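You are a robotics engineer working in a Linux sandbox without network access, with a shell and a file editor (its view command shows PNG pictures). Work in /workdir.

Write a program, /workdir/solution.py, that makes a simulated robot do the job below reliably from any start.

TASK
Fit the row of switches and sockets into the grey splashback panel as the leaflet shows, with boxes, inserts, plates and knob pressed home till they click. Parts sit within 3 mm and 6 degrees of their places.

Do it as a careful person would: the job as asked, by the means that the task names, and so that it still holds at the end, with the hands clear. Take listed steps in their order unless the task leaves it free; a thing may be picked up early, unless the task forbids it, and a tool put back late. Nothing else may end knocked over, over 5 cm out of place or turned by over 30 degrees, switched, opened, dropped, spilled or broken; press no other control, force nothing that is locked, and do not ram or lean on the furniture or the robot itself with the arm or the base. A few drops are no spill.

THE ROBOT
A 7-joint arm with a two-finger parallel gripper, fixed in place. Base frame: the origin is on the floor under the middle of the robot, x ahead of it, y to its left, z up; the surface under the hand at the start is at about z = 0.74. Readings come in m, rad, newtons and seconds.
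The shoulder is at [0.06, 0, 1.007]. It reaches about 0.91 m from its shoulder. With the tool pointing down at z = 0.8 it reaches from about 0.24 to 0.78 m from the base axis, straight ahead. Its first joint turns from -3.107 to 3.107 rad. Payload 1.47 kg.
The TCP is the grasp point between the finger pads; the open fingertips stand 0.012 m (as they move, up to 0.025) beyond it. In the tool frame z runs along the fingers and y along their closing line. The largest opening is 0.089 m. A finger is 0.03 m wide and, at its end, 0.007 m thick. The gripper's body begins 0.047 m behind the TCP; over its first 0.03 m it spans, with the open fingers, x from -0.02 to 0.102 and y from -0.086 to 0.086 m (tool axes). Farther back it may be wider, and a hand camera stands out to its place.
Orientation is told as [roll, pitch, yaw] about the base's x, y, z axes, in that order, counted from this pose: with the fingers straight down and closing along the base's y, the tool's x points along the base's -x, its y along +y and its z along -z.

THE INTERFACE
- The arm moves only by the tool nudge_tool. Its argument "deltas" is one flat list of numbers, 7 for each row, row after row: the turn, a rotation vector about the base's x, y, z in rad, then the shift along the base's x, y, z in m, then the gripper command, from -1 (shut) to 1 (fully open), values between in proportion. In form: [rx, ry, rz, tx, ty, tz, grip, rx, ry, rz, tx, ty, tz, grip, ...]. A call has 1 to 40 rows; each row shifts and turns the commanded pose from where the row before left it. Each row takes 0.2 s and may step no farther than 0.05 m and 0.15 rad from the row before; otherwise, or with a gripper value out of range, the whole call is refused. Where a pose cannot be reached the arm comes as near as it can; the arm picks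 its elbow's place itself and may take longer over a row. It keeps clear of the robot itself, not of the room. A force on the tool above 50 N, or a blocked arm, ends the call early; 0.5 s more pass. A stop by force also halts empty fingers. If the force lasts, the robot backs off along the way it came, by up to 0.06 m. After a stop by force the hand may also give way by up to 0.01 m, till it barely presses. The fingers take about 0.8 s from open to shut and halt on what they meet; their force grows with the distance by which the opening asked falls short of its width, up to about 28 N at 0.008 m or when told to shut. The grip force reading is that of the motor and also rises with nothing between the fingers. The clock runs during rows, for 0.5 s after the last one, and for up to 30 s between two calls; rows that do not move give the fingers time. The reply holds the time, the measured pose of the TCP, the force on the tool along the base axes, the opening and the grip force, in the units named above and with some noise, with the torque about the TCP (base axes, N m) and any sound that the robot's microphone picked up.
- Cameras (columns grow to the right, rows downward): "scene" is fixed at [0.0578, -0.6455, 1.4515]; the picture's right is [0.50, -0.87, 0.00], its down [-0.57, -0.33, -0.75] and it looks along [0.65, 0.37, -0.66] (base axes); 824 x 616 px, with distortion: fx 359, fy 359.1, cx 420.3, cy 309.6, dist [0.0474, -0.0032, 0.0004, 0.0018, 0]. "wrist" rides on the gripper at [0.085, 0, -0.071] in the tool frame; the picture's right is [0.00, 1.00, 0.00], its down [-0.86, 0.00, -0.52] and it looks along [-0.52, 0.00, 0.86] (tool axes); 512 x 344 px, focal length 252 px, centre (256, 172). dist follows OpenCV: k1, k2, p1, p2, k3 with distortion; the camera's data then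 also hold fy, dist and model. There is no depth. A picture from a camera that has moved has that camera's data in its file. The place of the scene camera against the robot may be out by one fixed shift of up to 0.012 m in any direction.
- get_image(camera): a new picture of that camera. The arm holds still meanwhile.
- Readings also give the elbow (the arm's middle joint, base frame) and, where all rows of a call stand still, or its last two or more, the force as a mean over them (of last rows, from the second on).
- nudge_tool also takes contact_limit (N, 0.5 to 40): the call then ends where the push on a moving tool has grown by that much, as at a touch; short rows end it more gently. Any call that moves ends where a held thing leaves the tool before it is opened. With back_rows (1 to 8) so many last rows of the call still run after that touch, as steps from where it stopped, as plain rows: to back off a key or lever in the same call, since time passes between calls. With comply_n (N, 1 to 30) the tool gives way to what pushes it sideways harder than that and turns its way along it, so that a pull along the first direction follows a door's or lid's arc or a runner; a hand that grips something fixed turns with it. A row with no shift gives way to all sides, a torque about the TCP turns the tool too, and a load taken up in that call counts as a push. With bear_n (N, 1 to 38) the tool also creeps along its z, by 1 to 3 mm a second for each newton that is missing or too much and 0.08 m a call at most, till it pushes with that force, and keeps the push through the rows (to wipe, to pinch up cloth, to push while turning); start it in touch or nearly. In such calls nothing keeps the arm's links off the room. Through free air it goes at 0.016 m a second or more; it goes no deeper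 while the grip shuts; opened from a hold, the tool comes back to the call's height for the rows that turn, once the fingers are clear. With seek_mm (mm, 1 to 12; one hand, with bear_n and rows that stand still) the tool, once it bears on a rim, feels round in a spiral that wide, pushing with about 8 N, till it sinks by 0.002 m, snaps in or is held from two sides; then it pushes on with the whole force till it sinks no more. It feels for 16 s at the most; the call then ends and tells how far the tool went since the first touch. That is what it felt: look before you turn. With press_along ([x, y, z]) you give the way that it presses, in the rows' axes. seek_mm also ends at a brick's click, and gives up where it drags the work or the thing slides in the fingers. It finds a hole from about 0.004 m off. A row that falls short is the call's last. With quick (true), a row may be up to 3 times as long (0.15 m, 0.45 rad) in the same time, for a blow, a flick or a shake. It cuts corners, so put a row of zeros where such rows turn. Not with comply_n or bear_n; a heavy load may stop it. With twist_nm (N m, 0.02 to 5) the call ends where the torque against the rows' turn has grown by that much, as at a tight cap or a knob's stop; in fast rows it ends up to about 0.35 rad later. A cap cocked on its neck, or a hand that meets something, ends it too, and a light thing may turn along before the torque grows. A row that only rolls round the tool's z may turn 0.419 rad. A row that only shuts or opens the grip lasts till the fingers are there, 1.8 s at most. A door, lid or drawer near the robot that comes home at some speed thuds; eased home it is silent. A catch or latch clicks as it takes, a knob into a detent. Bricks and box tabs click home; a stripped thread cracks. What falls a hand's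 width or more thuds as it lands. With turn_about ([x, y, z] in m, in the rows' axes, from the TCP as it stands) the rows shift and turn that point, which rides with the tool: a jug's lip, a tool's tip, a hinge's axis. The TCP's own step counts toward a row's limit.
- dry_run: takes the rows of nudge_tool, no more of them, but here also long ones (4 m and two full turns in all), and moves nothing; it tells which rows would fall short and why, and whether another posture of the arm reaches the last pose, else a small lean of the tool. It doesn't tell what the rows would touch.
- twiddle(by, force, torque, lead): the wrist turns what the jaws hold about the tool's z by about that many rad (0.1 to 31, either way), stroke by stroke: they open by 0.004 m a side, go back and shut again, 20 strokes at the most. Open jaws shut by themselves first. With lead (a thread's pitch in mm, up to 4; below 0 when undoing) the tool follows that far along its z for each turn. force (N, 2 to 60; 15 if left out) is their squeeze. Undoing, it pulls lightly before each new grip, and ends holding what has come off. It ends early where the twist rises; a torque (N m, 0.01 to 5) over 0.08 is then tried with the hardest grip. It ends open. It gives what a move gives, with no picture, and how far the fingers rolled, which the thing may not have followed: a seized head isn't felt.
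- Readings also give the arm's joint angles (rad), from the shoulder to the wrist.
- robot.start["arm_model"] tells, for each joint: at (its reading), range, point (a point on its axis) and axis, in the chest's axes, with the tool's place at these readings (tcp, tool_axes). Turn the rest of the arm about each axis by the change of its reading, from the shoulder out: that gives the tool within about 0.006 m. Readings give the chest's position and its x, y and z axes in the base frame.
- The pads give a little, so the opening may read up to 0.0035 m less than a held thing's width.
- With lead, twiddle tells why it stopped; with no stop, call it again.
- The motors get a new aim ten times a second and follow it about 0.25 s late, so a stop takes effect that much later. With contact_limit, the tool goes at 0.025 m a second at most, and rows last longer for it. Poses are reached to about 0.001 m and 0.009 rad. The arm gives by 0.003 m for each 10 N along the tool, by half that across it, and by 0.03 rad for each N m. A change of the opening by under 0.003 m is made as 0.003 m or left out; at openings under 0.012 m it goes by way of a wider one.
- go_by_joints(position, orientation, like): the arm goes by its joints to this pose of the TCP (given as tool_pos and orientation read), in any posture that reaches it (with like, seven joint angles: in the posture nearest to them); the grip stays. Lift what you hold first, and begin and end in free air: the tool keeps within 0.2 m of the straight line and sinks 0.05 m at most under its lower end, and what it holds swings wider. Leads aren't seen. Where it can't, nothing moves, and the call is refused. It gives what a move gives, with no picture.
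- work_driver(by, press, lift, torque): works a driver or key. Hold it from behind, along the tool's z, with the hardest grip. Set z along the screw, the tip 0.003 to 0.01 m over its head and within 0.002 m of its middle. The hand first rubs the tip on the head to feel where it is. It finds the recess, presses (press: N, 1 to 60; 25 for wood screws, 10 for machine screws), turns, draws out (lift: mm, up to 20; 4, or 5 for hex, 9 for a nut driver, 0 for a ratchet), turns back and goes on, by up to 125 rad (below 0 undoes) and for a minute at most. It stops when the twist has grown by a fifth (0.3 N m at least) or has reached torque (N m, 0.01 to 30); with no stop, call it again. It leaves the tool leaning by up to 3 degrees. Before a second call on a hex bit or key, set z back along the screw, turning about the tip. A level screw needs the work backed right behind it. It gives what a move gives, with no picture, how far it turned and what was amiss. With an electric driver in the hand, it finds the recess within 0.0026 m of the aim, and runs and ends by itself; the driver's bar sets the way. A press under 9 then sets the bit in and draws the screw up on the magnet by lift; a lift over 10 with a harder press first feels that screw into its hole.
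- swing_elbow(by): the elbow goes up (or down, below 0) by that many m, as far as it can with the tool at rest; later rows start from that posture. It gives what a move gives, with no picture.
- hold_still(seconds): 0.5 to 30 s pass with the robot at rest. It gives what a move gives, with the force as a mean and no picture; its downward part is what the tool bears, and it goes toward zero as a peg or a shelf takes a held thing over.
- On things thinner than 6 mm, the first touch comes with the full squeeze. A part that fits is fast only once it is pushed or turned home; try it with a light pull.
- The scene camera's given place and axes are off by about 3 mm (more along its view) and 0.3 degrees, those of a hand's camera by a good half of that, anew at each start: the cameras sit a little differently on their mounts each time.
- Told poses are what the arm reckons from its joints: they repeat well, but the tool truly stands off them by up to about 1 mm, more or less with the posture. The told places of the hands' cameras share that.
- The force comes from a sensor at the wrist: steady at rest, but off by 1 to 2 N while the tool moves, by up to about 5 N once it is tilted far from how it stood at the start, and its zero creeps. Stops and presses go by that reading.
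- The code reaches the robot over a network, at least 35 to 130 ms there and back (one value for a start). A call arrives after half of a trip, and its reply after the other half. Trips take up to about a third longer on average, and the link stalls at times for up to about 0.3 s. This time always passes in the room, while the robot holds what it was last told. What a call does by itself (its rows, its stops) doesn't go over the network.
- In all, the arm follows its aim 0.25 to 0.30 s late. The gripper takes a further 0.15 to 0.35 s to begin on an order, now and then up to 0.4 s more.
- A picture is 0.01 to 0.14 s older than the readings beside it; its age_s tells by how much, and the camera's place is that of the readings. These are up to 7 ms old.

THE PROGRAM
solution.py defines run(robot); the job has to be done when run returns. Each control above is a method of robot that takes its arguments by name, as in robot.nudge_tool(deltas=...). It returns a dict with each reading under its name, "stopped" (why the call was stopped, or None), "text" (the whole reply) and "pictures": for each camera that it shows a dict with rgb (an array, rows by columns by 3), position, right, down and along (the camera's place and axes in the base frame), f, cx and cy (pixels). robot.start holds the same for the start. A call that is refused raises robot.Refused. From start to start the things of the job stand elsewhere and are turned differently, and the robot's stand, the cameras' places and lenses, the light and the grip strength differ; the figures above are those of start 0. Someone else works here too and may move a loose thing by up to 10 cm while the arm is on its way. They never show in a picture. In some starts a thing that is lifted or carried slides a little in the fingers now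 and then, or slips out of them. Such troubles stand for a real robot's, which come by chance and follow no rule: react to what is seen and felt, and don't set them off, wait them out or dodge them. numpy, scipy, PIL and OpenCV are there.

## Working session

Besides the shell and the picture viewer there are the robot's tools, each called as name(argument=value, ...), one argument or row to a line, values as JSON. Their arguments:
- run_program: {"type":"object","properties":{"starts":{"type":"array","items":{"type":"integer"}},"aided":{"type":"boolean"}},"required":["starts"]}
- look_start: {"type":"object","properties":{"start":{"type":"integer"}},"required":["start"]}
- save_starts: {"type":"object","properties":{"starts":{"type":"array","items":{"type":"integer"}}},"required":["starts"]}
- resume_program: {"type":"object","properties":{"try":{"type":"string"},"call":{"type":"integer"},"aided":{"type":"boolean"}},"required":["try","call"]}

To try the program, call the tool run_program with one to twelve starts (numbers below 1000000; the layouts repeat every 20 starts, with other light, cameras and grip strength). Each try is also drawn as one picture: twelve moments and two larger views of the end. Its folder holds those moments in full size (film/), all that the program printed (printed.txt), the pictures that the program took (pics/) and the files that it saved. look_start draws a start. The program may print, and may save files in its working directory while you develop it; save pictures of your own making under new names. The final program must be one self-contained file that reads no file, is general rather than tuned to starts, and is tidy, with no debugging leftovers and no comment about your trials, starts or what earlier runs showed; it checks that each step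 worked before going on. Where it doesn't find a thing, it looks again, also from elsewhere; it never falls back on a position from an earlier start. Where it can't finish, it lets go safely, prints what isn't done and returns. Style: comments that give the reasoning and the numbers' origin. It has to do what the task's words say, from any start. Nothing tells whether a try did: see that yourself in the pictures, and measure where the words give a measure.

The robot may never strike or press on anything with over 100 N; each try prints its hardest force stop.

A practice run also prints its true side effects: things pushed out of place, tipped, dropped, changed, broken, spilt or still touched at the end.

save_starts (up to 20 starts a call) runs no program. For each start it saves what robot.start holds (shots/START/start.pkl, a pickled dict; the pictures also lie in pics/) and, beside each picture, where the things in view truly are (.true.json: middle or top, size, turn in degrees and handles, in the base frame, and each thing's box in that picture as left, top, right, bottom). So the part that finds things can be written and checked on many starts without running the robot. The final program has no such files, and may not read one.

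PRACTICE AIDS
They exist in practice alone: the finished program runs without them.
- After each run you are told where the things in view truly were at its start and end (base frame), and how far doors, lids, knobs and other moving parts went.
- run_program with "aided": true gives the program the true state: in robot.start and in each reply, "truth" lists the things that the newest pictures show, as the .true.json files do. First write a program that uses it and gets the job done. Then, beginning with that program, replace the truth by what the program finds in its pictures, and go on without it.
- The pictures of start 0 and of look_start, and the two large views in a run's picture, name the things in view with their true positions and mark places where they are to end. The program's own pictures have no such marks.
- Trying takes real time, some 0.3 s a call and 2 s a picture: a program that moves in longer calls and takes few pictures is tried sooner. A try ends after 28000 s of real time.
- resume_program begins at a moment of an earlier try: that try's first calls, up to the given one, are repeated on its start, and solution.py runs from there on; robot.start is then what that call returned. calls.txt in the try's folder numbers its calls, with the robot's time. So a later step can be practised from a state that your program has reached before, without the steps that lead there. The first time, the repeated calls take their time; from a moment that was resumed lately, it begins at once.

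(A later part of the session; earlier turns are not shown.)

```bash
cd /workdir && sed -n 1000,1420p solution.py
```

```text
        def room(route):
            points = np.array([q + body @ axes.T for q, axes in route[1:-1] or route])
            return self.leaflet.distance(points).min() if self.leaflet else 1.0

        routes = [self.route(p, R, 0.0)]
        for bulge in (0.03, 0.07, 0.12):
            if room(routes[-1]) < 0.015:
                routes.append(self.route(p, R, bulge))
        arrived = self.arm.follow(max(routes, key=room) + [(p, R)])
        self.check_hold()
        if not arrived:
            raise Trouble("the arm was stopped on its way")

    def check_hold(self):
        arm = self.arm
        if self.held is None or abs(arm.opening - self.hold) < 0.0055:
            return
        arm.wait(1.0)
        if 0.003 < arm.opening < self.hold:
            # The fingers have caught it again, at some thinner place higher up.
            self.held.p, self.hold = self.held.p + 0.025 * UP, arm.opening
            raise Trouble(f"the {self.held.kind.name} has slid down in the fingers")
        thing, self.held = self.held.moved(arm.p, arm.R), None
        self.last_seen[thing.kind.face_up] = thing.p
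        arm.rise(0.03)
        raise Trouble(f"the {thing.kind.name} has slipped out of the fingers")

    def measure_panel(self):
        """Finds the panel and the leaflet, and calibrates the camera on the panel."""
        arm = self.arm
        arm.unwind()
        ahead = azimuth(arm.p)
        for r, turn in product((0.5, 0.6, 0.42), (0.0, -0.4, 0.4, -0.8, 0.8, -1.2, 1.2, -1.6, 1.6)):
            self.panel = find_panel(self.look_down(ahead + turn, r))
            if self.panel:
                break
        else:
            raise Trouble("the panel is not to be seen")
        for r in (0.55, 0.62, 0.68):
            view = self.look_down(azimuth(self.panel.p), r)
            panel = self.panel = find_panel(view) or self.panel
            self.leaflet = find_leaflet(view, panel)
            if self.leaflet:
                break

        # Views from three sides part the mount's errors from the panel's place; one that leans
        # and one from nearer by part its shift from its turn.
        back, views = panel.yaw + np.pi / 2, []
        for turn, lean, distance in ((0.0, 0.35, 0.25), (1.57, 0.0, 0.27), (0.0, 0.0, 0.27),
                                     (-1.57, 0.0, 0.27), (0.0, 0.0, 0.2)):
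            R = tool_axes(back + turn, lean)
            p = panel.p + PANEL_HEIGHT * UP - R @ (distance * CAMERA_ALONG + CAMERA_AT)
            if reachable(p, R):
                self.travel(p, R)
                views.append(self.look())

        # A light touch on the board gives its height as the arm reckons it.
        arm.set_opening(0.0)
        self.travel(panel.world([0.0, -0.052, PANEL_HEIGHT + 0.012 + tip_length(0.0)]),
                    tool_axes(back))
        if arm.feel_down(0.02) or abs(arm.tip_height - TABLE - PANEL_HEIGHT) > 0.005:
            raise Trouble("the panel is not where it was seen")
        panel.p[2] = arm.tip_height - PANEL_HEIGHT
        arm.rise(0.02)
        self.mount = calibrate(views, panel)
        self.gains = white_balance([view.picture for view in views])

    def survey(self):
        """Looks over the whole bench, each time from other places."""
        self.arm.set_opening(MAX_OPENING)
        turns = azimuth(self.panel.p) + 0.42 * np.arange(-2, 3) + (0, 0.2, -0.2)[self.surveys % 3]
        self.surveys += 1
        for r, azimuths in ((0.36, turns[::2]), (0.52, turns[::-1]), (0.66, turns)):
            for az in azimuths:
                view = self.look_down(az, r)
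                self.notice(view, view.at, 0.36)
        if self.ground is None:         # wherever a part has lain there is bench to put one on
            self.ground = Delaunay(np.vstack([t.corners() if t is self.panel else t.p
                                              for t in self.obstacles(but=self.leaflet)])[:, :2])

    def off_ground(self, points):
        return self.ground.find_simplex(points[..., :2]) < 0

    def look_around(self, p):
        self.arm.set_opening(MAX_OPENING)
        return self.notice(self.look_down(azimuth(p), np.clip(radius(p), 0.36, 0.68)), p, 0.2)

    def notice(self, view, centre, span):
        """Brings the list of loose parts up to date round `centre`; gives those seen now."""
        seen = [thing for group in GROUPS if any(map(self.still_wanted, group))
                for thing in view.find(group, centre, span, self.panel.p[2], [self.panel])
                if self.still_wanted(thing.kind) and thing.score > 0.35
                and not (self.leaflet and self.leaflet.distance(thing.p) < 0)]
        for old in self.loose:
            # What is not found again where it should be in plain sight becomes doubtful.
            if (np.abs(old.p - centre)[:2].max() < span - 0.04
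                    and view.sees(old.corners(old.kind.height), [self.panel]).all()):
                old.match *= 0.6
        for thing in sorted(seen, key=lambda t: -t.score):
            clash = [old for old in self.loose
                     if min(old.distance(thing.p), thing.distance(old.p)) < 0.005]
            if all(old.score < thing.score + 0.3 * (old.kind is thing.kind) for old in clash):
                # A doubtful sighting does not rule out a part of another kind.
                gone = [old for old in clash if old.kind is thing.kind or thing.score > SURE]
                self.loose = [old for old in self.loose if old not in gone] + [thing]
                if thing.score > SURE:
                    self.last_seen[thing.kind] = thing.p
        self.loose = [thing for thing in self.loose if thing.score > 0.15]
        return [thing for thing in seen if thing in self.loose]


# ---------------------------------------------------------------------------------------------
# Gripping.  A part is fitted from an upright grip.  One that lies out of reach of that, or too
# near something else, is first taken with a leaning or off-centre grip and laid on a free spot.
# ---------------------------------------------------------------------------------------------
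HOVER = 0.09                # the last look at a part is from this far above its grip
TURNING = -0.5              # gripped with this lean, camera down, a part can be stood on its edge
Grasp = namedtuple("Grasp", "p R width opening upright inside")


class Handler(Bench):
    def fitting_axes(self, held, goal):
        """Of the tool's axes that bring a held part to `goal`, the least twisted."""
        if held.kind.round:
            level = rot(np.cross(held.R[:, 2], -UP))        # undoes a tilt in the fingers
            options = [tool_axes(self.panel.yaw + np.pi / 2) @ level]
        else:
            options = [goal.R @ rot_z(2 * np.pi * way / held.kind.ways) @ held.R.T
                       for way in range(held.kind.ways)]
        return min(options, key=lambda R: twist_of(goal.p, R))

    def grip_pose(self, thing, width, heading, lean, shift):
        """Where the pads cover the part's middle (moved by `shift`) with their lowest corner at
        the height that the kind allows.  Heading and lean count in the part's own axes."""
        kind, R = thing.kind, tool_axes(heading, lean)
        low = kind.fit.tips if lean == 0 or kind in INSERTS else kind.fit.tips / 2 + 0.001
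        depth = kind.outlines[-1 if kind.face_down else 0].top - low
        slope, side = np.tan(abs(lean)) + 1e-6, 1.0 if lean >= 0 else -1.0
        inward = (min(depth / slope, 0.03 * np.cos(lean)) - depth * slope) / 2
        corner = (shift - side * inward) * unit(heading) + low * UP
        return thing.world(corner - R @ [-side * 0.015, 0.0, tip_length(width)]), thing.R @ R

    def grips(self, thing, upright):
        """The grips to choose from: width, heading, skew from square, lean and shift."""
        kind, width = thing.kind, thing.kind.fit.width
        if kind.round:
            headings = azimuth(thing.p) - thing.yaw + np.arange(-11, 12) / 4
            skews, shifts = [0.0], [0.0, 0.007, -0.007]
        else:
            headings = np.arange(np.pi / 2, 2.4 * np.pi, kind.repeats)
            skews, shifts = [0.0, 0.15, -0.15, 0.3, -0.3], [0.0, 0.007, -0.007, 0.014, -0.014]
        if upright:
            return product([BOX_HOLD if kind is BOX else width], headings, [0.0], [0.0],
                           shifts[:1 if kind is BOX else 3])
        grips = list(product([width], headings, skews, np.arange(-5, 8) * 0.14, shifts))
        if kind.face_up is FRAME:       # where its middle bar is not free, the jaws just span it
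            grips += product([0.0824], [0.0, np.pi], [0.0], [0.0], [0.0])
        return grips

    def plan_grasp(self, thing, goal=None):
        """The best free grip on a part, or None; without a `goal`, one just to move it."""
        kind = thing.kind
        obstacles = [o for o in self.obstacles(but=thing) if o.distance(thing.p) < 0.25]
        for upright in (True, False) if goal else (False,):
            best, least, inside = None, np.inf, upright and kind is BOX
            for width, heading, skew, lean, shift in self.grips(thing, upright):
                p, R = self.grip_pose(thing, width, heading + skew, lean, shift)
                if inside:
                    p = thing.world((kind.fit.pad + tip_length(BOX_ENTRY)) * UP)
                cost = (2 * np.arccos(min(-R[2, 2], 1.0)) + 4 * abs(skew) + 60 * abs(shift)
                        + 0.2 * twist_of(p, R) + 4 * (kind.face_down and lean > TURNING)
                        + 2 * (width > kind.fit.width))
                if cost > least or not (reachable(p, R) and reachable(p + 0.07 * UP, R)):
                    continue
                if upright:
                    twist = twist_of(goal.p, self.fitting_axes(thing.seen_from(p, R), goal))
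                    if twist > TWIST_LIMIT - 0.3:
                        continue
                    cost += 0.2 * twist
                if goal:    # the part should not be hidden behind the panel in the last look at it
                    cost += 1.5 * np.mean(screened(thing.corners(), p + HOVER * UP + R @ CAMERA_AT,
                                                   self.panel))
                for play in [0.0] if inside else [0.016, 0.008]:
                    opening = min(width + play, MAX_OPENING)
                    points = p + hand_points(opening) @ R.T
                    room = min([0.012] + [o.distance(points).min() for o in obstacles])
                    total = cost + 120 * (0.012 - room) + 75 * (0.016 - play)
                    if (room > 0.002 and total < least and points[:, 2].min() > TABLE - 0.004
                            and points[-40:, 2].min() > TABLE + 0.012):
                        least = total
                        best = Grasp(p, R, width, BOX_ENTRY if inside else opening, upright, inside)
            if best:
                return best
        return None

    def drag(self, path, heading, turn=0.0):
        """Drags a part along `path`, which lies on its top, with the shut fingers."""
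        arm = self.arm
        arm.set_opening(0.0)
        self.travel(path[0] + (0.062 + tip_length(0.0)) * UP, tool_axes(heading - turn / 2))
        if not arm.feel_down(0.07, step=0.004) and abs(arm.tip_height - path[0][2]) < 0.009:
            arm.bear([np.zeros(6)] * 2 + [np.r_[turn * UP / len(path), step]
                                          for step in np.diff(path, axis=0)], 4.0)
        arm.rise(0.065, step=0.02)

    def make_room(self, thing):
        """Drags a part that cannot be gripped where it lies a little way into the open."""
        obstacles, top = self.obstacles(but=thing), thing.kind.outlines[0].top * UP
        ways = [np.linspace(0, 0.04, 11)[:, None] * unit(a) for a in np.arange(0, 2 * np.pi, 0.3)]

        def merit(way):
            room = [self.clearance(thing.corners() + shift, obstacles) for shift in way[1:]]
            return min(room) + room[-1] - 0.1 * self.off_ground(thing.p + way[-1])

        way = max(ways, key=merit)
        self.drag(thing.p + top + way, azimuth(thing.p))
        thing.p = thing.p + way[-1]

    def approach(self, thing, goal):
        """Goes over a part and looks at it again, until the grip suits what is seen.  Gives the
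        part and the grip, or None if it is not there."""
        grasp = self.plan_grasp(thing, goal)
        for _ in range(4):
            if grasp is None:
                self.make_room(thing)
                self.look_around(thing.p)
                return None
            self.arm.set_opening(MAX_OPENING)
            self.travel(grasp.p + HOVER * UP, grasp.R)
            seen = [t for t in self.notice(self.look(), thing.p, 0.16) if t.kind is thing.kind]
            if not seen:
                self.loose = [t for t in self.loose if t is not thing]
                return None
            thing = max(seen, key=lambda t: t.score - 3 * np.linalg.norm(t.p - thing.p))
            last, grasp = grasp, self.plan_grasp(thing, goal)
            if grasp and thing.score > 0.62 and np.linalg.norm(grasp.p - last.p) < 0.03:
                return thing, grasp
        self.loose.remove(thing)
        return None

    def grip(self, thing, grasp):
        """Lowers the fingers round or into the part, moves them onto it and checks the hold."""
        arm, name = self.arm, thing.kind.name
        arm.set_opening(grasp.opening)
        self.travel(grasp.p + 0.055 * (UP - grasp.R[2, 1] * grasp.R[:, 1]), grasp.R)
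        if arm.line(grasp.p + 0.003 * grasp.inside * UP, step=0.005, contact_limit=6.0):
            if grasp.inside:
                arm.feel_down(0.006, step=0.002)
        if arm.p[2] > grasp.p[2] + 0.002:
            arm.rise(0.05)
            raise Trouble(f"the fingers met something on their way to the {name}")
        arm.set_opening(BOX_SPREAD if grasp.inside else 0.0)
        if abs(arm.opening - grasp.width) > 0.005:
            arm.set_opening(grasp.opening if grasp.inside else max(grasp.opening, arm.opening + 0.006))
            arm.rise(0.05)
            raise Trouble(f"the fingers did not take the {name} as they should")
        self.loose = [t for t in self.loose if t is not thing]
        # The fingers centre the part and square it up.
        held = thing.seen_from(arm.p, arm.R)
        held.p[1] = 0.0
        if grasp.inside:
            held.p[0] = 0.0
        if not thing.kind.round:
            side = max(*held.R.T[:2], *-held.R.T[:2], key=lambda axis: axis[1])
            held.R = rot(np.cross(side, [0.0, 1.0, 0.0])) @ held.R
        self.held, self.hold = held, arm.opening

    def let_go(self):
        """Takes the fingers off the part and draws them back; gives the part."""
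        arm = self.arm
        thing, self.held = self.held.moved(arm.p, arm.R), None
        inside = thing.kind is BOX and self.hold < 0.05
        arm.set_opening(BOX_ENTRY if inside else min(arm.opening + 0.008, MAX_OPENING))
        arm.line(arm.aim[0] - (0.045 if inside else 0.03) * arm.aim[1][:, 2], step=0.01)
        return thing

    def set_down(self, stances):
        """Lowers the held part onto the nearest spot with room round it for an upright grip, and
        gives that spot.  `stances` are the tool's axes to choose from, as if straight ahead."""
        arm, held, obstacles, body = self.arm, self.held, self.obstacles(), self.body()
        half, here = np.ones(2) * held.kind.half, held.moved(arm.p, arm.R).p
        spine = (half[0] - half[1]) * np.linspace(-1, 1, 7)[:, None]    # for the long frame
        spots = ground_grid(self.panel.p, 0.7, 0.02, self.panel.p[2]).reshape(-1, 3)
        options = [(spot, rot_z(azimuth(spot)) @ stance) for spot in spots[~self.off_ground(spots)]
                   if radius(spot) < 0.69 for stance in stances]
        lines = np.array([spot + spine * at_height(R[:, 1], 0.0) for spot, R in options])
        room = np.min([o.distance(lines) for o in obstacles], (0, 2)) - half[1]
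        cost = (np.linalg.norm(lines[:, 3] - here, axis=1) - 8 * np.minimum(room, 0.055)
                + 0.001 * (np.arange(len(options)) % len(stances)))
        cost[(room < 0.01) | self.off_ground(lines[:, 1:-1]).any(1)] = np.inf
        taken = []
        for i in np.argsort(cost)[:np.isfinite(cost).sum()]:
            spot, R = options[i]
            p = at_height(spot - R @ held.p, spot[2] - (body @ R[2]).min())
            if (not (reachable(p, R) and reachable(p + 0.07 * UP, R))
                    or self.clearance(p + body @ R.T, obstacles) < 0.008
                    or any(np.linalg.norm(spot - other) < 0.09 for other in taken)):
                continue
            self.travel(p + 0.055 * UP, R)
            if arm.feel_down(0.045, step=0.005):
                arm.feel_down(0.04, limit=3.0)
            self.check_hold()
            if arm.p[2] < p[2] + 0.008 or len(taken) == 3:
                self.last_seen[held.kind.face_up] = spot
                return spot
            taken.append(spot)          # it has landed on something
            arm.rise(0.02)
        raise Missing(f"there is no free spot for the {held.kind.name}")

    def lay_aside(self):
        """Puts the held part down level on a free spot.  One that is face down is stood on its
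        edge instead, with the hand leaning sideways, and then pushed over onto its back."""
        arm, kind, up = self.arm, self.held.kind, self.held.R[:, 2]
        lean = np.arctan2(up[0], -up[2])
        turning = kind.face_down and lean < TURNING
        twists = [1.57, -1.57, 1.0, -1.0, 2.1, -2.1]
        if not turning:
            twists = [to_polar(*arm.aim)[5], 0.0, 0.4, -0.4, 0.8, -0.8, 1.2, -1.2, 1.57]
        spot = self.set_down([tool_axes(twist, lean + turning * np.pi / 2) for twist in twists])
        thing = self.let_go()
        if turning:
            heading = np.arctan2(arm.R[1, 2], arm.R[0, 2])      # that is where its face looks
            top = spot + (2 * np.min(kind.half) - 0.014 + tip_length(0.0)) * UP
            arm.rise(0.08)
            arm.set_opening(0.0)
            self.travel(top + 0.04 * unit(heading) + 0.06 * UP, tool_axes(heading))
            arm.follow([(top + way * unit(heading), arm.aim[1]) for way in (0.04, -0.05)],
                       step=0.008)
            arm.rise(0.04)
        elif not kind.face_down:
            self.take_as_found(Thing(kind, spot, rot_z(thing.yaw)))

    def take_as_found(self, thing):
        thing.match = thing.likeness = thing.visible = 1.0
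        self.loose.append(thing)

    def find_stray(self, kind, place, goal):
        """Looks from three sides for a part that has fallen or been knocked near `place`, at any
        slant and either side up; gives it, or None."""
        self.arm.set_opening(MAX_OPENING)
        az, r = azimuth(place), radius(place)
        stations = (((0.19, -0.04), (0.0, -0.14), (-0.19, -0.04)),
                    ((0.13, -0.1), (0.0, 0.03), (-0.13, -0.1)))[self.surveys % 2]
        views = [self.look_down(az + aside / r, np.clip(r + out, 0.33, 0.68))
                 for aside, out in stations]
        for view in views:
            self.notice(view, place, 0.2)
            if self.leaflet:
                view.clear *= 1 - view.patch(self.leaflet.world(
                    [(x, y, 0.0) for x in (-0.215, 0.215) for y in (-0.152, 0.15)]))
        if kind is not FRAME and any(t.score > 0.85 for t in self.candidates(kind)):
            return None     # it plainly lies face up; only the frame looks alike on both sides
        known = [t for t in self.obstacles()
                 if t not in self.loose or (t.kind is not kind and t.score > SURE)]
        guesses = [thing for shape in (kind, FACE_DOWN.get(kind)) if shape
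                   for thing in rough_poses(views, shape, place, known)]
        guesses += [thing for flat in self.candidates(kind) for thing in either_side_up(flat)]
        if goal:            # it may well have fallen onto its own place
            guesses += [view.place_near(kind, goal.p + 0.004 * UP, np.arange(0, kind.repeats, 0.05),
                                        0.02) for view in views]
        stray = best_fit(views, guesses, self.panel)
        if stray is None:
            return None
        # From close by it shows better which side is up.
        az, r = azimuth(stray.p), radius(stray.p)
        views = [self.look_down(az + aside / r, np.clip(r - 0.06, 0.3, 0.68), stray.p[2] - TABLE + 0.14)
                 for aside in (0.06, -0.06)]
        guesses = either_side_up(stray) + [t for t in guesses if stray.distance(t.p) < 0.01]
        self.loose = [t for t in self.loose if t in known or stray.distance(t.p) > 0.01]
        return best_fit(views, guesses, self.panel)

    def astray(self, kind):
        """Whether a part that has been seen is no longer known to lie flat and face up."""
        return kind in self.last_seen and not any(t.score > SURE for t in self.candidates(kind))

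    def rescue(self, kind, goal=None):
        """Looks for a part where it was last seen.  Gives the part and a grip, or None if it is
        not there or now counts among the loose parts again."""
        stray, bench = self.find_stray(kind, self.last_seen.pop(kind), goal), self.panel.p[2]
        if stray is None:
            return None
        if stray.kind is kind and stray.p[2] == bench:
            self.take_as_found(stray)
            return None
        self.last_seen[kind] = stray.p
        grasp = self.plan_grasp(stray, None if stray.kind.face_down else goal)
        if grasp is None:
            self.make_room(stray)
        return grasp and (stray, grasp)

    def fetch(self, goal):
        """Ends with a part of the goal's kind in an upright grip."""
        kind, lost_at, detours = goal.kind, None, [0.0, -0.2, 0.2]
        for _ in range(24):
            candidates = self.candidates(kind)[:self.still_wanted(kind)]
            if self.astray(kind):
                lost_at = self.last_seen[kind] if lost_at is None else lost_at
                found = self.rescue(kind, goal)
            elif candidates:
                # Of the boxes, take the one nearest to the robot: that makes room for the others.
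                found = self.approach(min(candidates, key=lambda t: radius(t.p) - t.score), goal)
            elif detours:
                detour = detours.pop() * goal.R[:, 0]       # it may have rolled along the bench
                if lost_at is not None:
                    self.last_seen[kind] = lost_at + detour
                found = self.survey()
            else:
                break
            if found:
                self.grip(*found)
                if found[1].upright:
                    return
                self.lay_aside()
        raise Missing(f"the {kind.name} is not to be found")


# ---------------------------------------------------------------------------------------------
# A plate may lie under the board, between the battens.  The open hand does not pass a hole, so
# the shut fingers drag the plate against the far batten and tip it up there, like a coin in a
# corner, till its edge stands in the hole and can be pinched.  Poses are told in the hole's
# cross-section: y toward that batten, z up from the bench, lean of the fingertips toward it.
```

```bash
cd /workdir && sed -n 1420,1820p solution.py
```

```text
# cross-section: y toward that batten, z up from the bench, lean of the fingertips toward it.
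# ---------------------------------------------------------------------------------------------
BATTEN = 0.047              # from the row's middle to a batten's inner face
FINGER = 0.0055             # a fingertip's thickness at its rounded end
PINCH = 0.018               # how far the fingers reach over the edge of a pinched plate
SCOPE = 0.014               # how far shut fingers on a plate can go from the hole's middle


def raised_edge(angle, thickness):
    """The middle of the free edge of a plate that is tipped up in the batten's corner."""
    along, across = np.array([-np.cos(angle), np.sin(angle)]), np.array([np.sin(angle), np.cos(angle)])
    return [BATTEN - thickness * np.sin(angle), 0.0] + 0.055 * along + thickness / 2 * across


class Retriever(Handler):
    def view_into(self, hole):
        """A picture from straight above a hole, of which only the inside counts."""
        R = tool_axes(hole.yaw + np.pi / 2, 0.35)
        self.arm.set_opening(MAX_OPENING)
        self.travel(hole.world([0.0, -0.012, 0.185]) - R @ CAMERA_AT, R)
        view = self.look()
        for z in (0.045, PANEL_HEIGHT):
            rim = hole.world([at_height(0.0322 * unit(a), z) for a in np.arange(0, 2 * np.pi, 0.1)])
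            view.clear *= view.patch(rim)
        return view

    def plate_under(self, hole):
        """The plate that lies under a hole, or None.  The rim hides much of it, so it counts as
        there if nearly all of its outline that does show lies on edges."""
        view = self.view_into(hole)
        if view.colour_class(BOX.colour).sum() > 0.15 * view.clear.sum():
            raise Missing("a box lies under the board, and its flange is wider than the holes")
        rough = view.fit(view.place_near(PLATES[-1], hole.p, np.arange(0, np.pi / 2, 0.06), 0.038))
        plate = view.identify(rough, PLATES)
        return plate if plate.match > 0.75 * np.clip(plate.visible / 0.6, 0.6, 1.0) else None

    def hole_pose(self, hole, point, lean, aside=0.0):
        """The pose with the spot `aside` from the fingertips' middle, toward the batten, at y, z."""
        R = tool_axes(hole.yaw, lean, hole.yaw + np.pi / 2)
        return hole.world([0.0, *point]) + aside * R[:, 1] - tip_length(0.0) * R[:, 2], R

    def line_up(self, hole, plate):
        """Drags the plate a step toward its place against the batten; tells whether it was there
        already.  Twisted on the spot it would stay behind the fingers; while it slides to and fro
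        it turns along easily."""
        q, askew = hole.local(plate.p)[:2], wrap(plate.yaw - hole.yaw, np.pi / 2)
        square = abs(q[0]) < 0.004 and abs(askew) < 0.08
        if square and q[1] > BATTEN - 0.0275 - 0.0045:
            return True
        # It is squared up first, and only then pushed against the batten, with some to spare.
        shift = np.array([-1.1 * q[0], (0.023 if square else 0.008) - q[1]])
        sways = int(abs(askew) / 0.25 + 0.75)
        share = np.linspace(0, 1, 8 + 8 * sways)
        start = np.clip(np.clip(q, -SCOPE - shift, SCOPE - shift), -SCOPE, SCOPE)
        path = (start + np.outer(share, shift)
                + np.outer(np.sin(2 * np.pi * sways * share), [0.005, 0.0]))
        self.drag(hole.world(np.c_[np.clip(path, -SCOPE, SCOPE), np.full(len(path), 0.013)]),
                  hole.yaw + np.pi / 2, -askew)
        return False

    def arc(self, hole, thickness, first, last, rows, aside=FINGER):
        """Poses on the rising edge, between two stances of (plate's slope, lean) in degrees."""
        return [self.hole_pose(hole, raised_edge(angle, thickness), lean, aside)
                for angle, lean in np.radians(np.linspace(first, last, rows + 1))]

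    def push_up(self, hole, thickness, first, last, rows, force):
        """Follows an arc while pushing along the plate; tells whether the plate still resists."""
        arm, poses = self.arm, self.arc(hole, thickness, first, last, rows)
        slope = max(np.radians(first[0] + last[0]) / 2 - 0.1, 0.0)
        if not arm.bear([np.r_[turn_between(a[1], b[1]), b[0] - a[0]] for a, b in zip(poses, poses[1:])],
                        force, hole.R @ [0.0, np.cos(slope), -np.sin(slope)]):
            return False
        corner = hole.local(arm.p + arm.R @ [0.0, -FINGER, tip_length(0.0)])[1:]
        gap = min(np.linalg.norm(corner - raised_edge(a, thickness)) for a in np.arange(0, 1.2, 0.01))
        return gap < 0.004 and np.linalg.norm(arm.force) > force / 2

    def tip_up(self, hole, thickness):
        """Tips the plate up by its near edge; tells whether it still stands against the fingers."""
        arm = self.arm
        arm.set_opening(0.0)
        self.travel(*self.hole_pose(hole, (0.0, 0.08), -0.14))
        arm.follow([self.hole_pose(hole, (-0.013, 0.04), -0.14),
                    self.hole_pose(hole, (-0.021, 0.024), -0.14)], step=0.012)
        for y, step in ((-0.021, 0.003), (-0.0165, 0.001)):
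            arm.line(*self.hole_pose(hole, (y, thickness - 0.0045), -0.14), step=step,
                     contact_limit=4.0)
        arm.feel_down(0.006, step=0.001)    # a shoulder of the finger lands on the plate's top
        if (arm.tip_height > hole.p[2] + thickness - 0.003
                or not self.push_up(hole, thickness, (0, -8), (0, -8), 4, 8.0)
                or not self.push_up(hole, thickness, (0, -8), (18, -6), 8, 8.0)):
            return False
        # Near 28 degrees the plate can jump in its corner, and shut fingers would take that as a
        # blow.  Opened, the far finger folds on its spring instead: it pushes with just 3 N.  The
        # hand keeps bearing while they open, or the plate falls.
        arm.ask_opening(0.016)
        arm.bear([np.zeros(6)] * 4, 4.0, hole.R @ [0.0, np.cos(0.25), -np.sin(0.25)])
        arm.wait(0.4)
        arm.follow(self.arc(hole, thickness, (18, -6), (19, -5), 1, 0.003)[1:]
                   + self.arc(hole, thickness, (28, -2), (44, 4), 2, 0.003))
        return arm.follow(self.arc(hole, thickness, (45, 8), (49, 26), 4, 0.003))

    def pinch(self, hole, thickness):
        """From the tipped-up plate to a pinch on its faces; tells whether that holds it.  The far
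        finger stays on the edge while the near one swings in under it, 4 mm deep.  Opening wider
        then takes the far finger off, and the plate falls onto the near one."""
        arm, foot = self.arm, np.array([BATTEN - 0.77 * thickness, 0.0])
        # 0.7 rad is as far as the hand can lean over the board.
        arm.follow([self.hole_pose(hole, foot + (-0.031, 0.0445), 0.7),
                    self.hole_pose(hole, foot + (-0.0285, 0.0453), 0.7)], step=0.003)
        arm.set_opening(0.026)
        arm.set_opening(thickness + 0.007)
        arm.line(*self.hole_pose(hole, foot + (-0.0258, 0.0422), 0.52), step=0.003)
        arm.line(arm.aim[0] + 0.008 * arm.aim[1][:, 2], step=0.002, contact_limit=4.0)
        arm.set_opening(0.0)
        return abs(arm.opening - thickness) < 0.004

    def draw_out(self, hole, kind):
        """Draws the pinched plate out along itself; tells whether it came."""
        arm, thickness = self.arm, kind.outlines[0].top
        clear = arm.aim[0] + hole.R @ [0.0, -0.005, 0.004]
        free = arm.follow([(clear, arm.aim[1]), (clear - 0.065 * arm.aim[1][:, 2], arm.aim[1])],
                          step=0.005, contact_limit=8.0)
        if not free or abs(arm.opening - thickness) > 0.004:
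            return False
        self.held = Thing(kind, [0.0, -thickness / 2, tip_length(thickness) + 0.0275 - PINCH],
                          np.array([[-1.0, 0.0, 0.0], [0.0, 0.0, 1.0], [0.0, 1.0, 0.0]]))
        self.hold = arm.opening
        return True

    def lay_flat(self):
        """Stands the pinched plate on its far edge, with the hand leaning as far as is safe; the
        lower finger then lets the near edge down and slips out from under it."""
        arm, lean = self.arm, 0.8
        arm.rise(0.01)
        spot = self.set_down([tool_axes(twist, lean, twist + np.pi / 2) for twist in (0.0, -0.6)])
        self.held = None
        arm.set_opening(self.hold + 0.012)
        back = -at_height(arm.R[:, 2], 0.0) / np.sin(lean)
        low = arm.aim[0] + 0.018 * back - (arm.tip_height - spot[2] - 0.021) * UP
        arm.follow([(low, arm.aim[1]), (low + 0.015 * back, arm.aim[1])], step=0.004)
        arm.rise(0.03)
        self.look_around(spot)

    def back_out(self):
        """Lets the plate fall back and takes the fingers out of the hole."""
        arm = self.arm
        self.held, arm.aim = None, (arm.p, arm.R)
        if arm.opening > 0.003:
            arm.set_opening(arm.opening + 0.005)
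        arm.line(arm.p - 0.03 * arm.R[:, 2], step=0.006)
        arm.set_opening(0.0)
        arm.rise(0.04)

    def clear_cavity(self):
        """Brings out what lies under the board, before the boxes shut the holes for good."""
        holes = [Thing(PANEL, self.panel.world([x, 0.0, 0.0]), self.panel.R) for x in SLOTS]
        for _ in range(50):
            for kind in filter(self.astray, PLATES):    # one that fell may lie in the way
                found = self.rescue(kind)
                if found:
                    self.grip(*found)
                    self.lay_aside()
            plate = next(filter(None, map(self.plate_under, holes)), None)
            if plate is None:
                return
            holes.sort(key=lambda other: np.linalg.norm(other.p - plate.p))
            hole, thickness = holes[0], plate.kind.outlines[0].top
            if not self.line_up(hole, plate):
                continue
            if (self.tip_up(hole, thickness) and self.pinch(hole, thickness)
                    and self.draw_out(hole, plate.kind)):
                self.lay_flat()
            else:
                self.back_out()
        raise Missing(f"the {plate.kind.name} lies under the board and does not come out")


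# ---------------------------------------------------------------------------------------------
# Fitting.
# ---------------------------------------------------------------------------------------------
# The leaflet's steps in order, with each part's place in the row from left to right.
STEPS = [*[(BOX, x) for x in SLOTS], *zip(INSERTS, SLOTS), (FRAME, 0.0), *zip(PLATES, SLOTS),
         (KNOB, SLOTS[1])]


class Fitter(Retriever):
    def measure_held(self, goal):
        """Looks at the part in the fingers, in front of the panel so that it stands out."""
        arm, kind = self.arm, self.held.kind
        held = Thing(CLOSE_UP.get(kind, kind), self.held.p, self.held.R)
        R = self.fitting_axes(held, goal)
        front = PANEL.half[1] + np.min(kind.half) + 0.005
        self.travel(goal.world([0.0, -front, 0.1 - kind.fit.seat]) - R @ held.p, R)
        view = self.look()
        view.show_between_fingers()

        def fitted(guess, shifts, turns, reaches):
            freedom = np.r_[np.abs(held.R.T) @ shifts, np.abs(held.R.T) @ turns]
            return view.fit(guess.moved(arm.p, arm.R), freedom, reaches=reaches)

        # Mostly it sits as it was gripped; else it has slid along the pads or turned between them.
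        # The knob's disc does not show a slant clearly enough to go by.  A frame that was moved
        # just before the grip may hang by the next bar.
        best = fitted(held, [0.0015, 0.0003, 0.0003], [0.005] * 3, (5, 4, 2.5, 1.5, 1.5))
        enough, pivot = best.match + 0.15, tip_length(arm.opening) * UP
        bars = (0.0, PITCH, -PITCH) if kind is FRAME else (0.0,)
        pitches = (0.0,) if kind.round else (0.0, 0.12, -0.12)
        for bar, slid, pitch in product(bars, (0.0, 0.004), pitches):
            if best.match > 0.72:
                break
            guess = Thing(held.kind, held.world([bar, 0.0, 0.0]) + slid * UP - pivot, held.R)
            thing = fitted(guess.moved(pivot, rot([0, pitch, 0])), [0.002, 0.0004, 0.0015],
                           [0.01, 0.005 if kind.round else 0.04, 0.01], (9, 6, 4, 2.5, 1.5, 1.5))
            if thing.match > max(best.match, enough):
                best = thing
        if best.match < 0.48:           # a part in a sound grip matches by 0.55 to 0.9
            raise Trouble(f"the {kind.name} does not sit in the fingers as it should")
        # Its marks confirm which way round it is; only clear ones overrule what was seen before.
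        ways = Thing(kind, best.p, best.R).ways_round(kind)
        thing = max(ways, key=lambda way: view.likeness(way) + 0.4 * (way is ways[0]))
        self.held = thing.seen_from(arm.p, arm.R)
        if twist_of(goal.p, self.fitting_axes(self.held, goal)) > TWIST_LIMIT:
            raise Trouble(f"in this grip the {kind.name} cannot be turned the right way round")

    def lower_in(self, goal, spread):
        """Lowers the held part into its place; tells whether it went in.  The clearances are
        about 0.5 mm, and a push sideways would tip the part or unseat the one below.  So where
        it lands on the rim it is lifted and tried, lightly, at the next spot of a spiral."""
        arm, fit = self.arm, goal.kind.fit
        R = self.fitting_axes(self.held, goal)
        seated = goal.p - R @ self.held.p
        above = seated + (fit.rim + 0.002 - fit.seat) * UP

        def level():
            return arm.p[2] - seated[2] + fit.seat

        self.travel(above, R)
        arm.settle(above, R)
        for n in range(1, 8):
            # After a touch the arm aims at where it was pushed to: going on follows a chamfer.
            before = np.inf
            while fit.release + 0.001 < level() < before - 0.0007:
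                before = level()
                if before > fit.rim - 0.008:
                    arm.feel_down(before - max(fit.release, fit.rim - 0.01), step=0.001)
                else:
                    arm.feel_down(before - fit.release, limit=5.0, step=0.002)
                try:
                    self.check_hold()
                except Trouble:
                    if self.held:
                        raise
                    return True         # it fell right over its place: a touch will tell how it lies
            if level() < fit.caught:
                return True
            arm.follow([(at_height(arm.p, above[2]), arm.R),
                        (above + spread * np.sqrt(n / 6) * unit(2.4 * n), R)], step=0.01)
        arm.rise(0.01)
        return False

    def touch(self, pad, high):
        """Feels how far the face under the fingertips stands above `pad`.  A part that stands
        more than `high` has caught on an edge: it is rubbed about until it drops."""
        arm = self.arm
        arm.feel_down(arm.tip_height - pad[2] + 0.005, step=0.001 if self.held else 0.003)
        for radius in (0.002, 0.003, 0.0045):
            if arm.tip_height - pad[2] < high:
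                break
            arm.rub(radius)
        return arm.tip_height - pad[2]

    def press_home(self, goal):
        """Presses on the part's middle, harder step by step, until it has clicked and so has
        anything under it that came loose.  Gives how high it then stands above its seat, and
        whether that is home: unlatched, a part stands 1.3 mm higher."""
        arm, fit = self.arm, goal.kind.fit
        wanted, before = sum(thing.kind is not FRAME for thing in {*self.fitted, goal}), arm.clicks
        pad = goal.world([0.0, 0.0, fit.pad])
        clear = goal.p[2] + goal.kind.height + 0.012
        if self.held is None:           # in a held box the fingertips are on its floor already
            arm.rise(max(clear - arm.tip_height, 0.0))
            arm.set_opening(fit.spread)
            R = tool_axes(arm.heading)  # upright: a finger's corner would press off the middle
            arm.follow([(at_height(pad, arm.p[2]), R),
                        (pad + (0.012 + tip_length(fit.spread)) * UP, R)], step=0.01)
        proud = self.touch(pad, 0.005 if self.held else 0.003)
        if -0.003 < proud < 0.008:
            proud = arm.press((22.0, 30.0, 38.0), lambda: arm.clicks >= wanted) - pad[2]
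        if self.held is None:
            arm.rise(max(clear - arm.tip_height, 0.0))
        return proud, abs(proud) < (0.002 if arm.clicks >= min(wanted, before + 1) else 0.0006)

    def settle_frame(self, goal):
        """The frame has no catch: it drops over the inserts' metal plates, or else rests 4 mm
        higher on them.  Feels its ends in turn; tells whether both are down."""
        arm, down = self.arm, []
        arm.set_opening(0.0)
        for x in (-0.141, 0.141) * 3:
            pad = goal.world([x, 0.0, FRAME.height])
            self.travel(pad + (0.016 + tip_length(0.0)) * UP, tool_axes(goal.yaw + np.pi / 2))
            down.append(abs(self.touch(pad, 0.0014)) < 0.0014)
            arm.rise(0.015)
            if down[-2:] == [True, True]:
                return True
        return False

    def take_back(self, goal, proud):
        """Lifts a part that has not gone home off its place, to start afresh with it."""
        thing = Thing(goal.kind, goal.p + proud * UP, goal.R)
        width = goal.kind.fit.width
        p, R = self.grip_pose(thing, width, self.arm.heading - goal.yaw, 0.0, 0.0)
        self.grip(thing, Grasp(p, R, width, width + 0.009, True, False))
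        self.arm.rise(0.02, step=0.004)

    def fit_part(self, goal):
        kind = goal.kind
        self.fetch(goal)
        # A part may slide in the fingers at any time, so it is measured anew for each search.
        for spread in (0.001, 0.0014, 0.002):
            if kind is not BOX:
                self.measure_held(goal)
            if self.lower_in(goal, spread):
                break
        else:
            raise Trouble(f"the {kind.name} does not go in")
        if self.held and kind is not BOX:
            self.let_go()
        if kind is FRAME:
            if not self.settle_frame(goal):
                self.last_seen[kind] = goal.p
                raise Trouble("the cover frame has not gone down over the inserts")
        else:
            for _ in range(2):
                proud, home = self.press_home(goal)
                if home:
                    break
            else:
                if self.held is None:
                    self.take_back(goal, proud)
                raise Trouble(f"the {kind.name} did not click home")
            if self.held:
                self.let_go()
        self.fitted.append(goal)

    def persist(self, step, *args):
        """Does a step, and starts it afresh whenever it goes wrong in a way that may be mended."""
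        for _ in range(8):
            try:
                if self.held:
                    self.lay_aside()
                return step(*args)
            except Missing:
                raise
            except Trouble as trouble:
                print(trouble)
        raise Missing("giving up after eight attempts")

    def press_again(self):
        """Where a catch was heard to let go and not to take again, presses all of the row."""
        for goal in self.fitted[-len(PLATES) - 1:]:
            if self.arm.clicks < len(STEPS) - 1 and goal.kind is not PLATES[1]:
                self.travel(goal.p + 0.07 * UP, tool_axes(goal.yaw + np.pi / 2))
                self.press_home(goal)

    def do_job(self):
        self.persist(self.measure_panel)
        self.persist(self.survey)
        self.persist(self.clear_cavity)
        for kind, x in STEPS:
            self.persist(self.fit_part,
                         Thing(kind, self.panel.world([x, 0.0, kind.fit.seat]), self.panel.R))
        self.persist(self.press_again)

    def withdraw(self):
        """Puts down whatever is still held and lifts the hand clear."""
        arm = self.arm
        arm.wait(0.2)
        try:
            if self.held:
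                self.lay_aside()
        except Trouble:
            if self.held:
                arm.feel_down(arm.tip_height - TABLE)
                self.let_go()
        arm.rise(max(TABLE + 0.2 - arm.p[2], 0.0))
        arm.set_opening(MAX_OPENING)


def run(robot):
    fitter = Fitter(robot)
    try:
        fitter.do_job()
    except (Trouble, robot.Refused) as trouble:
        print(trouble)
    fitter.withdraw()
    left = [kind.name for kind, _ in STEPS[len(fitter.fitted):]]
    print("Not fitted: " + ", ".join(left) if left else "All parts are fitted.")
```

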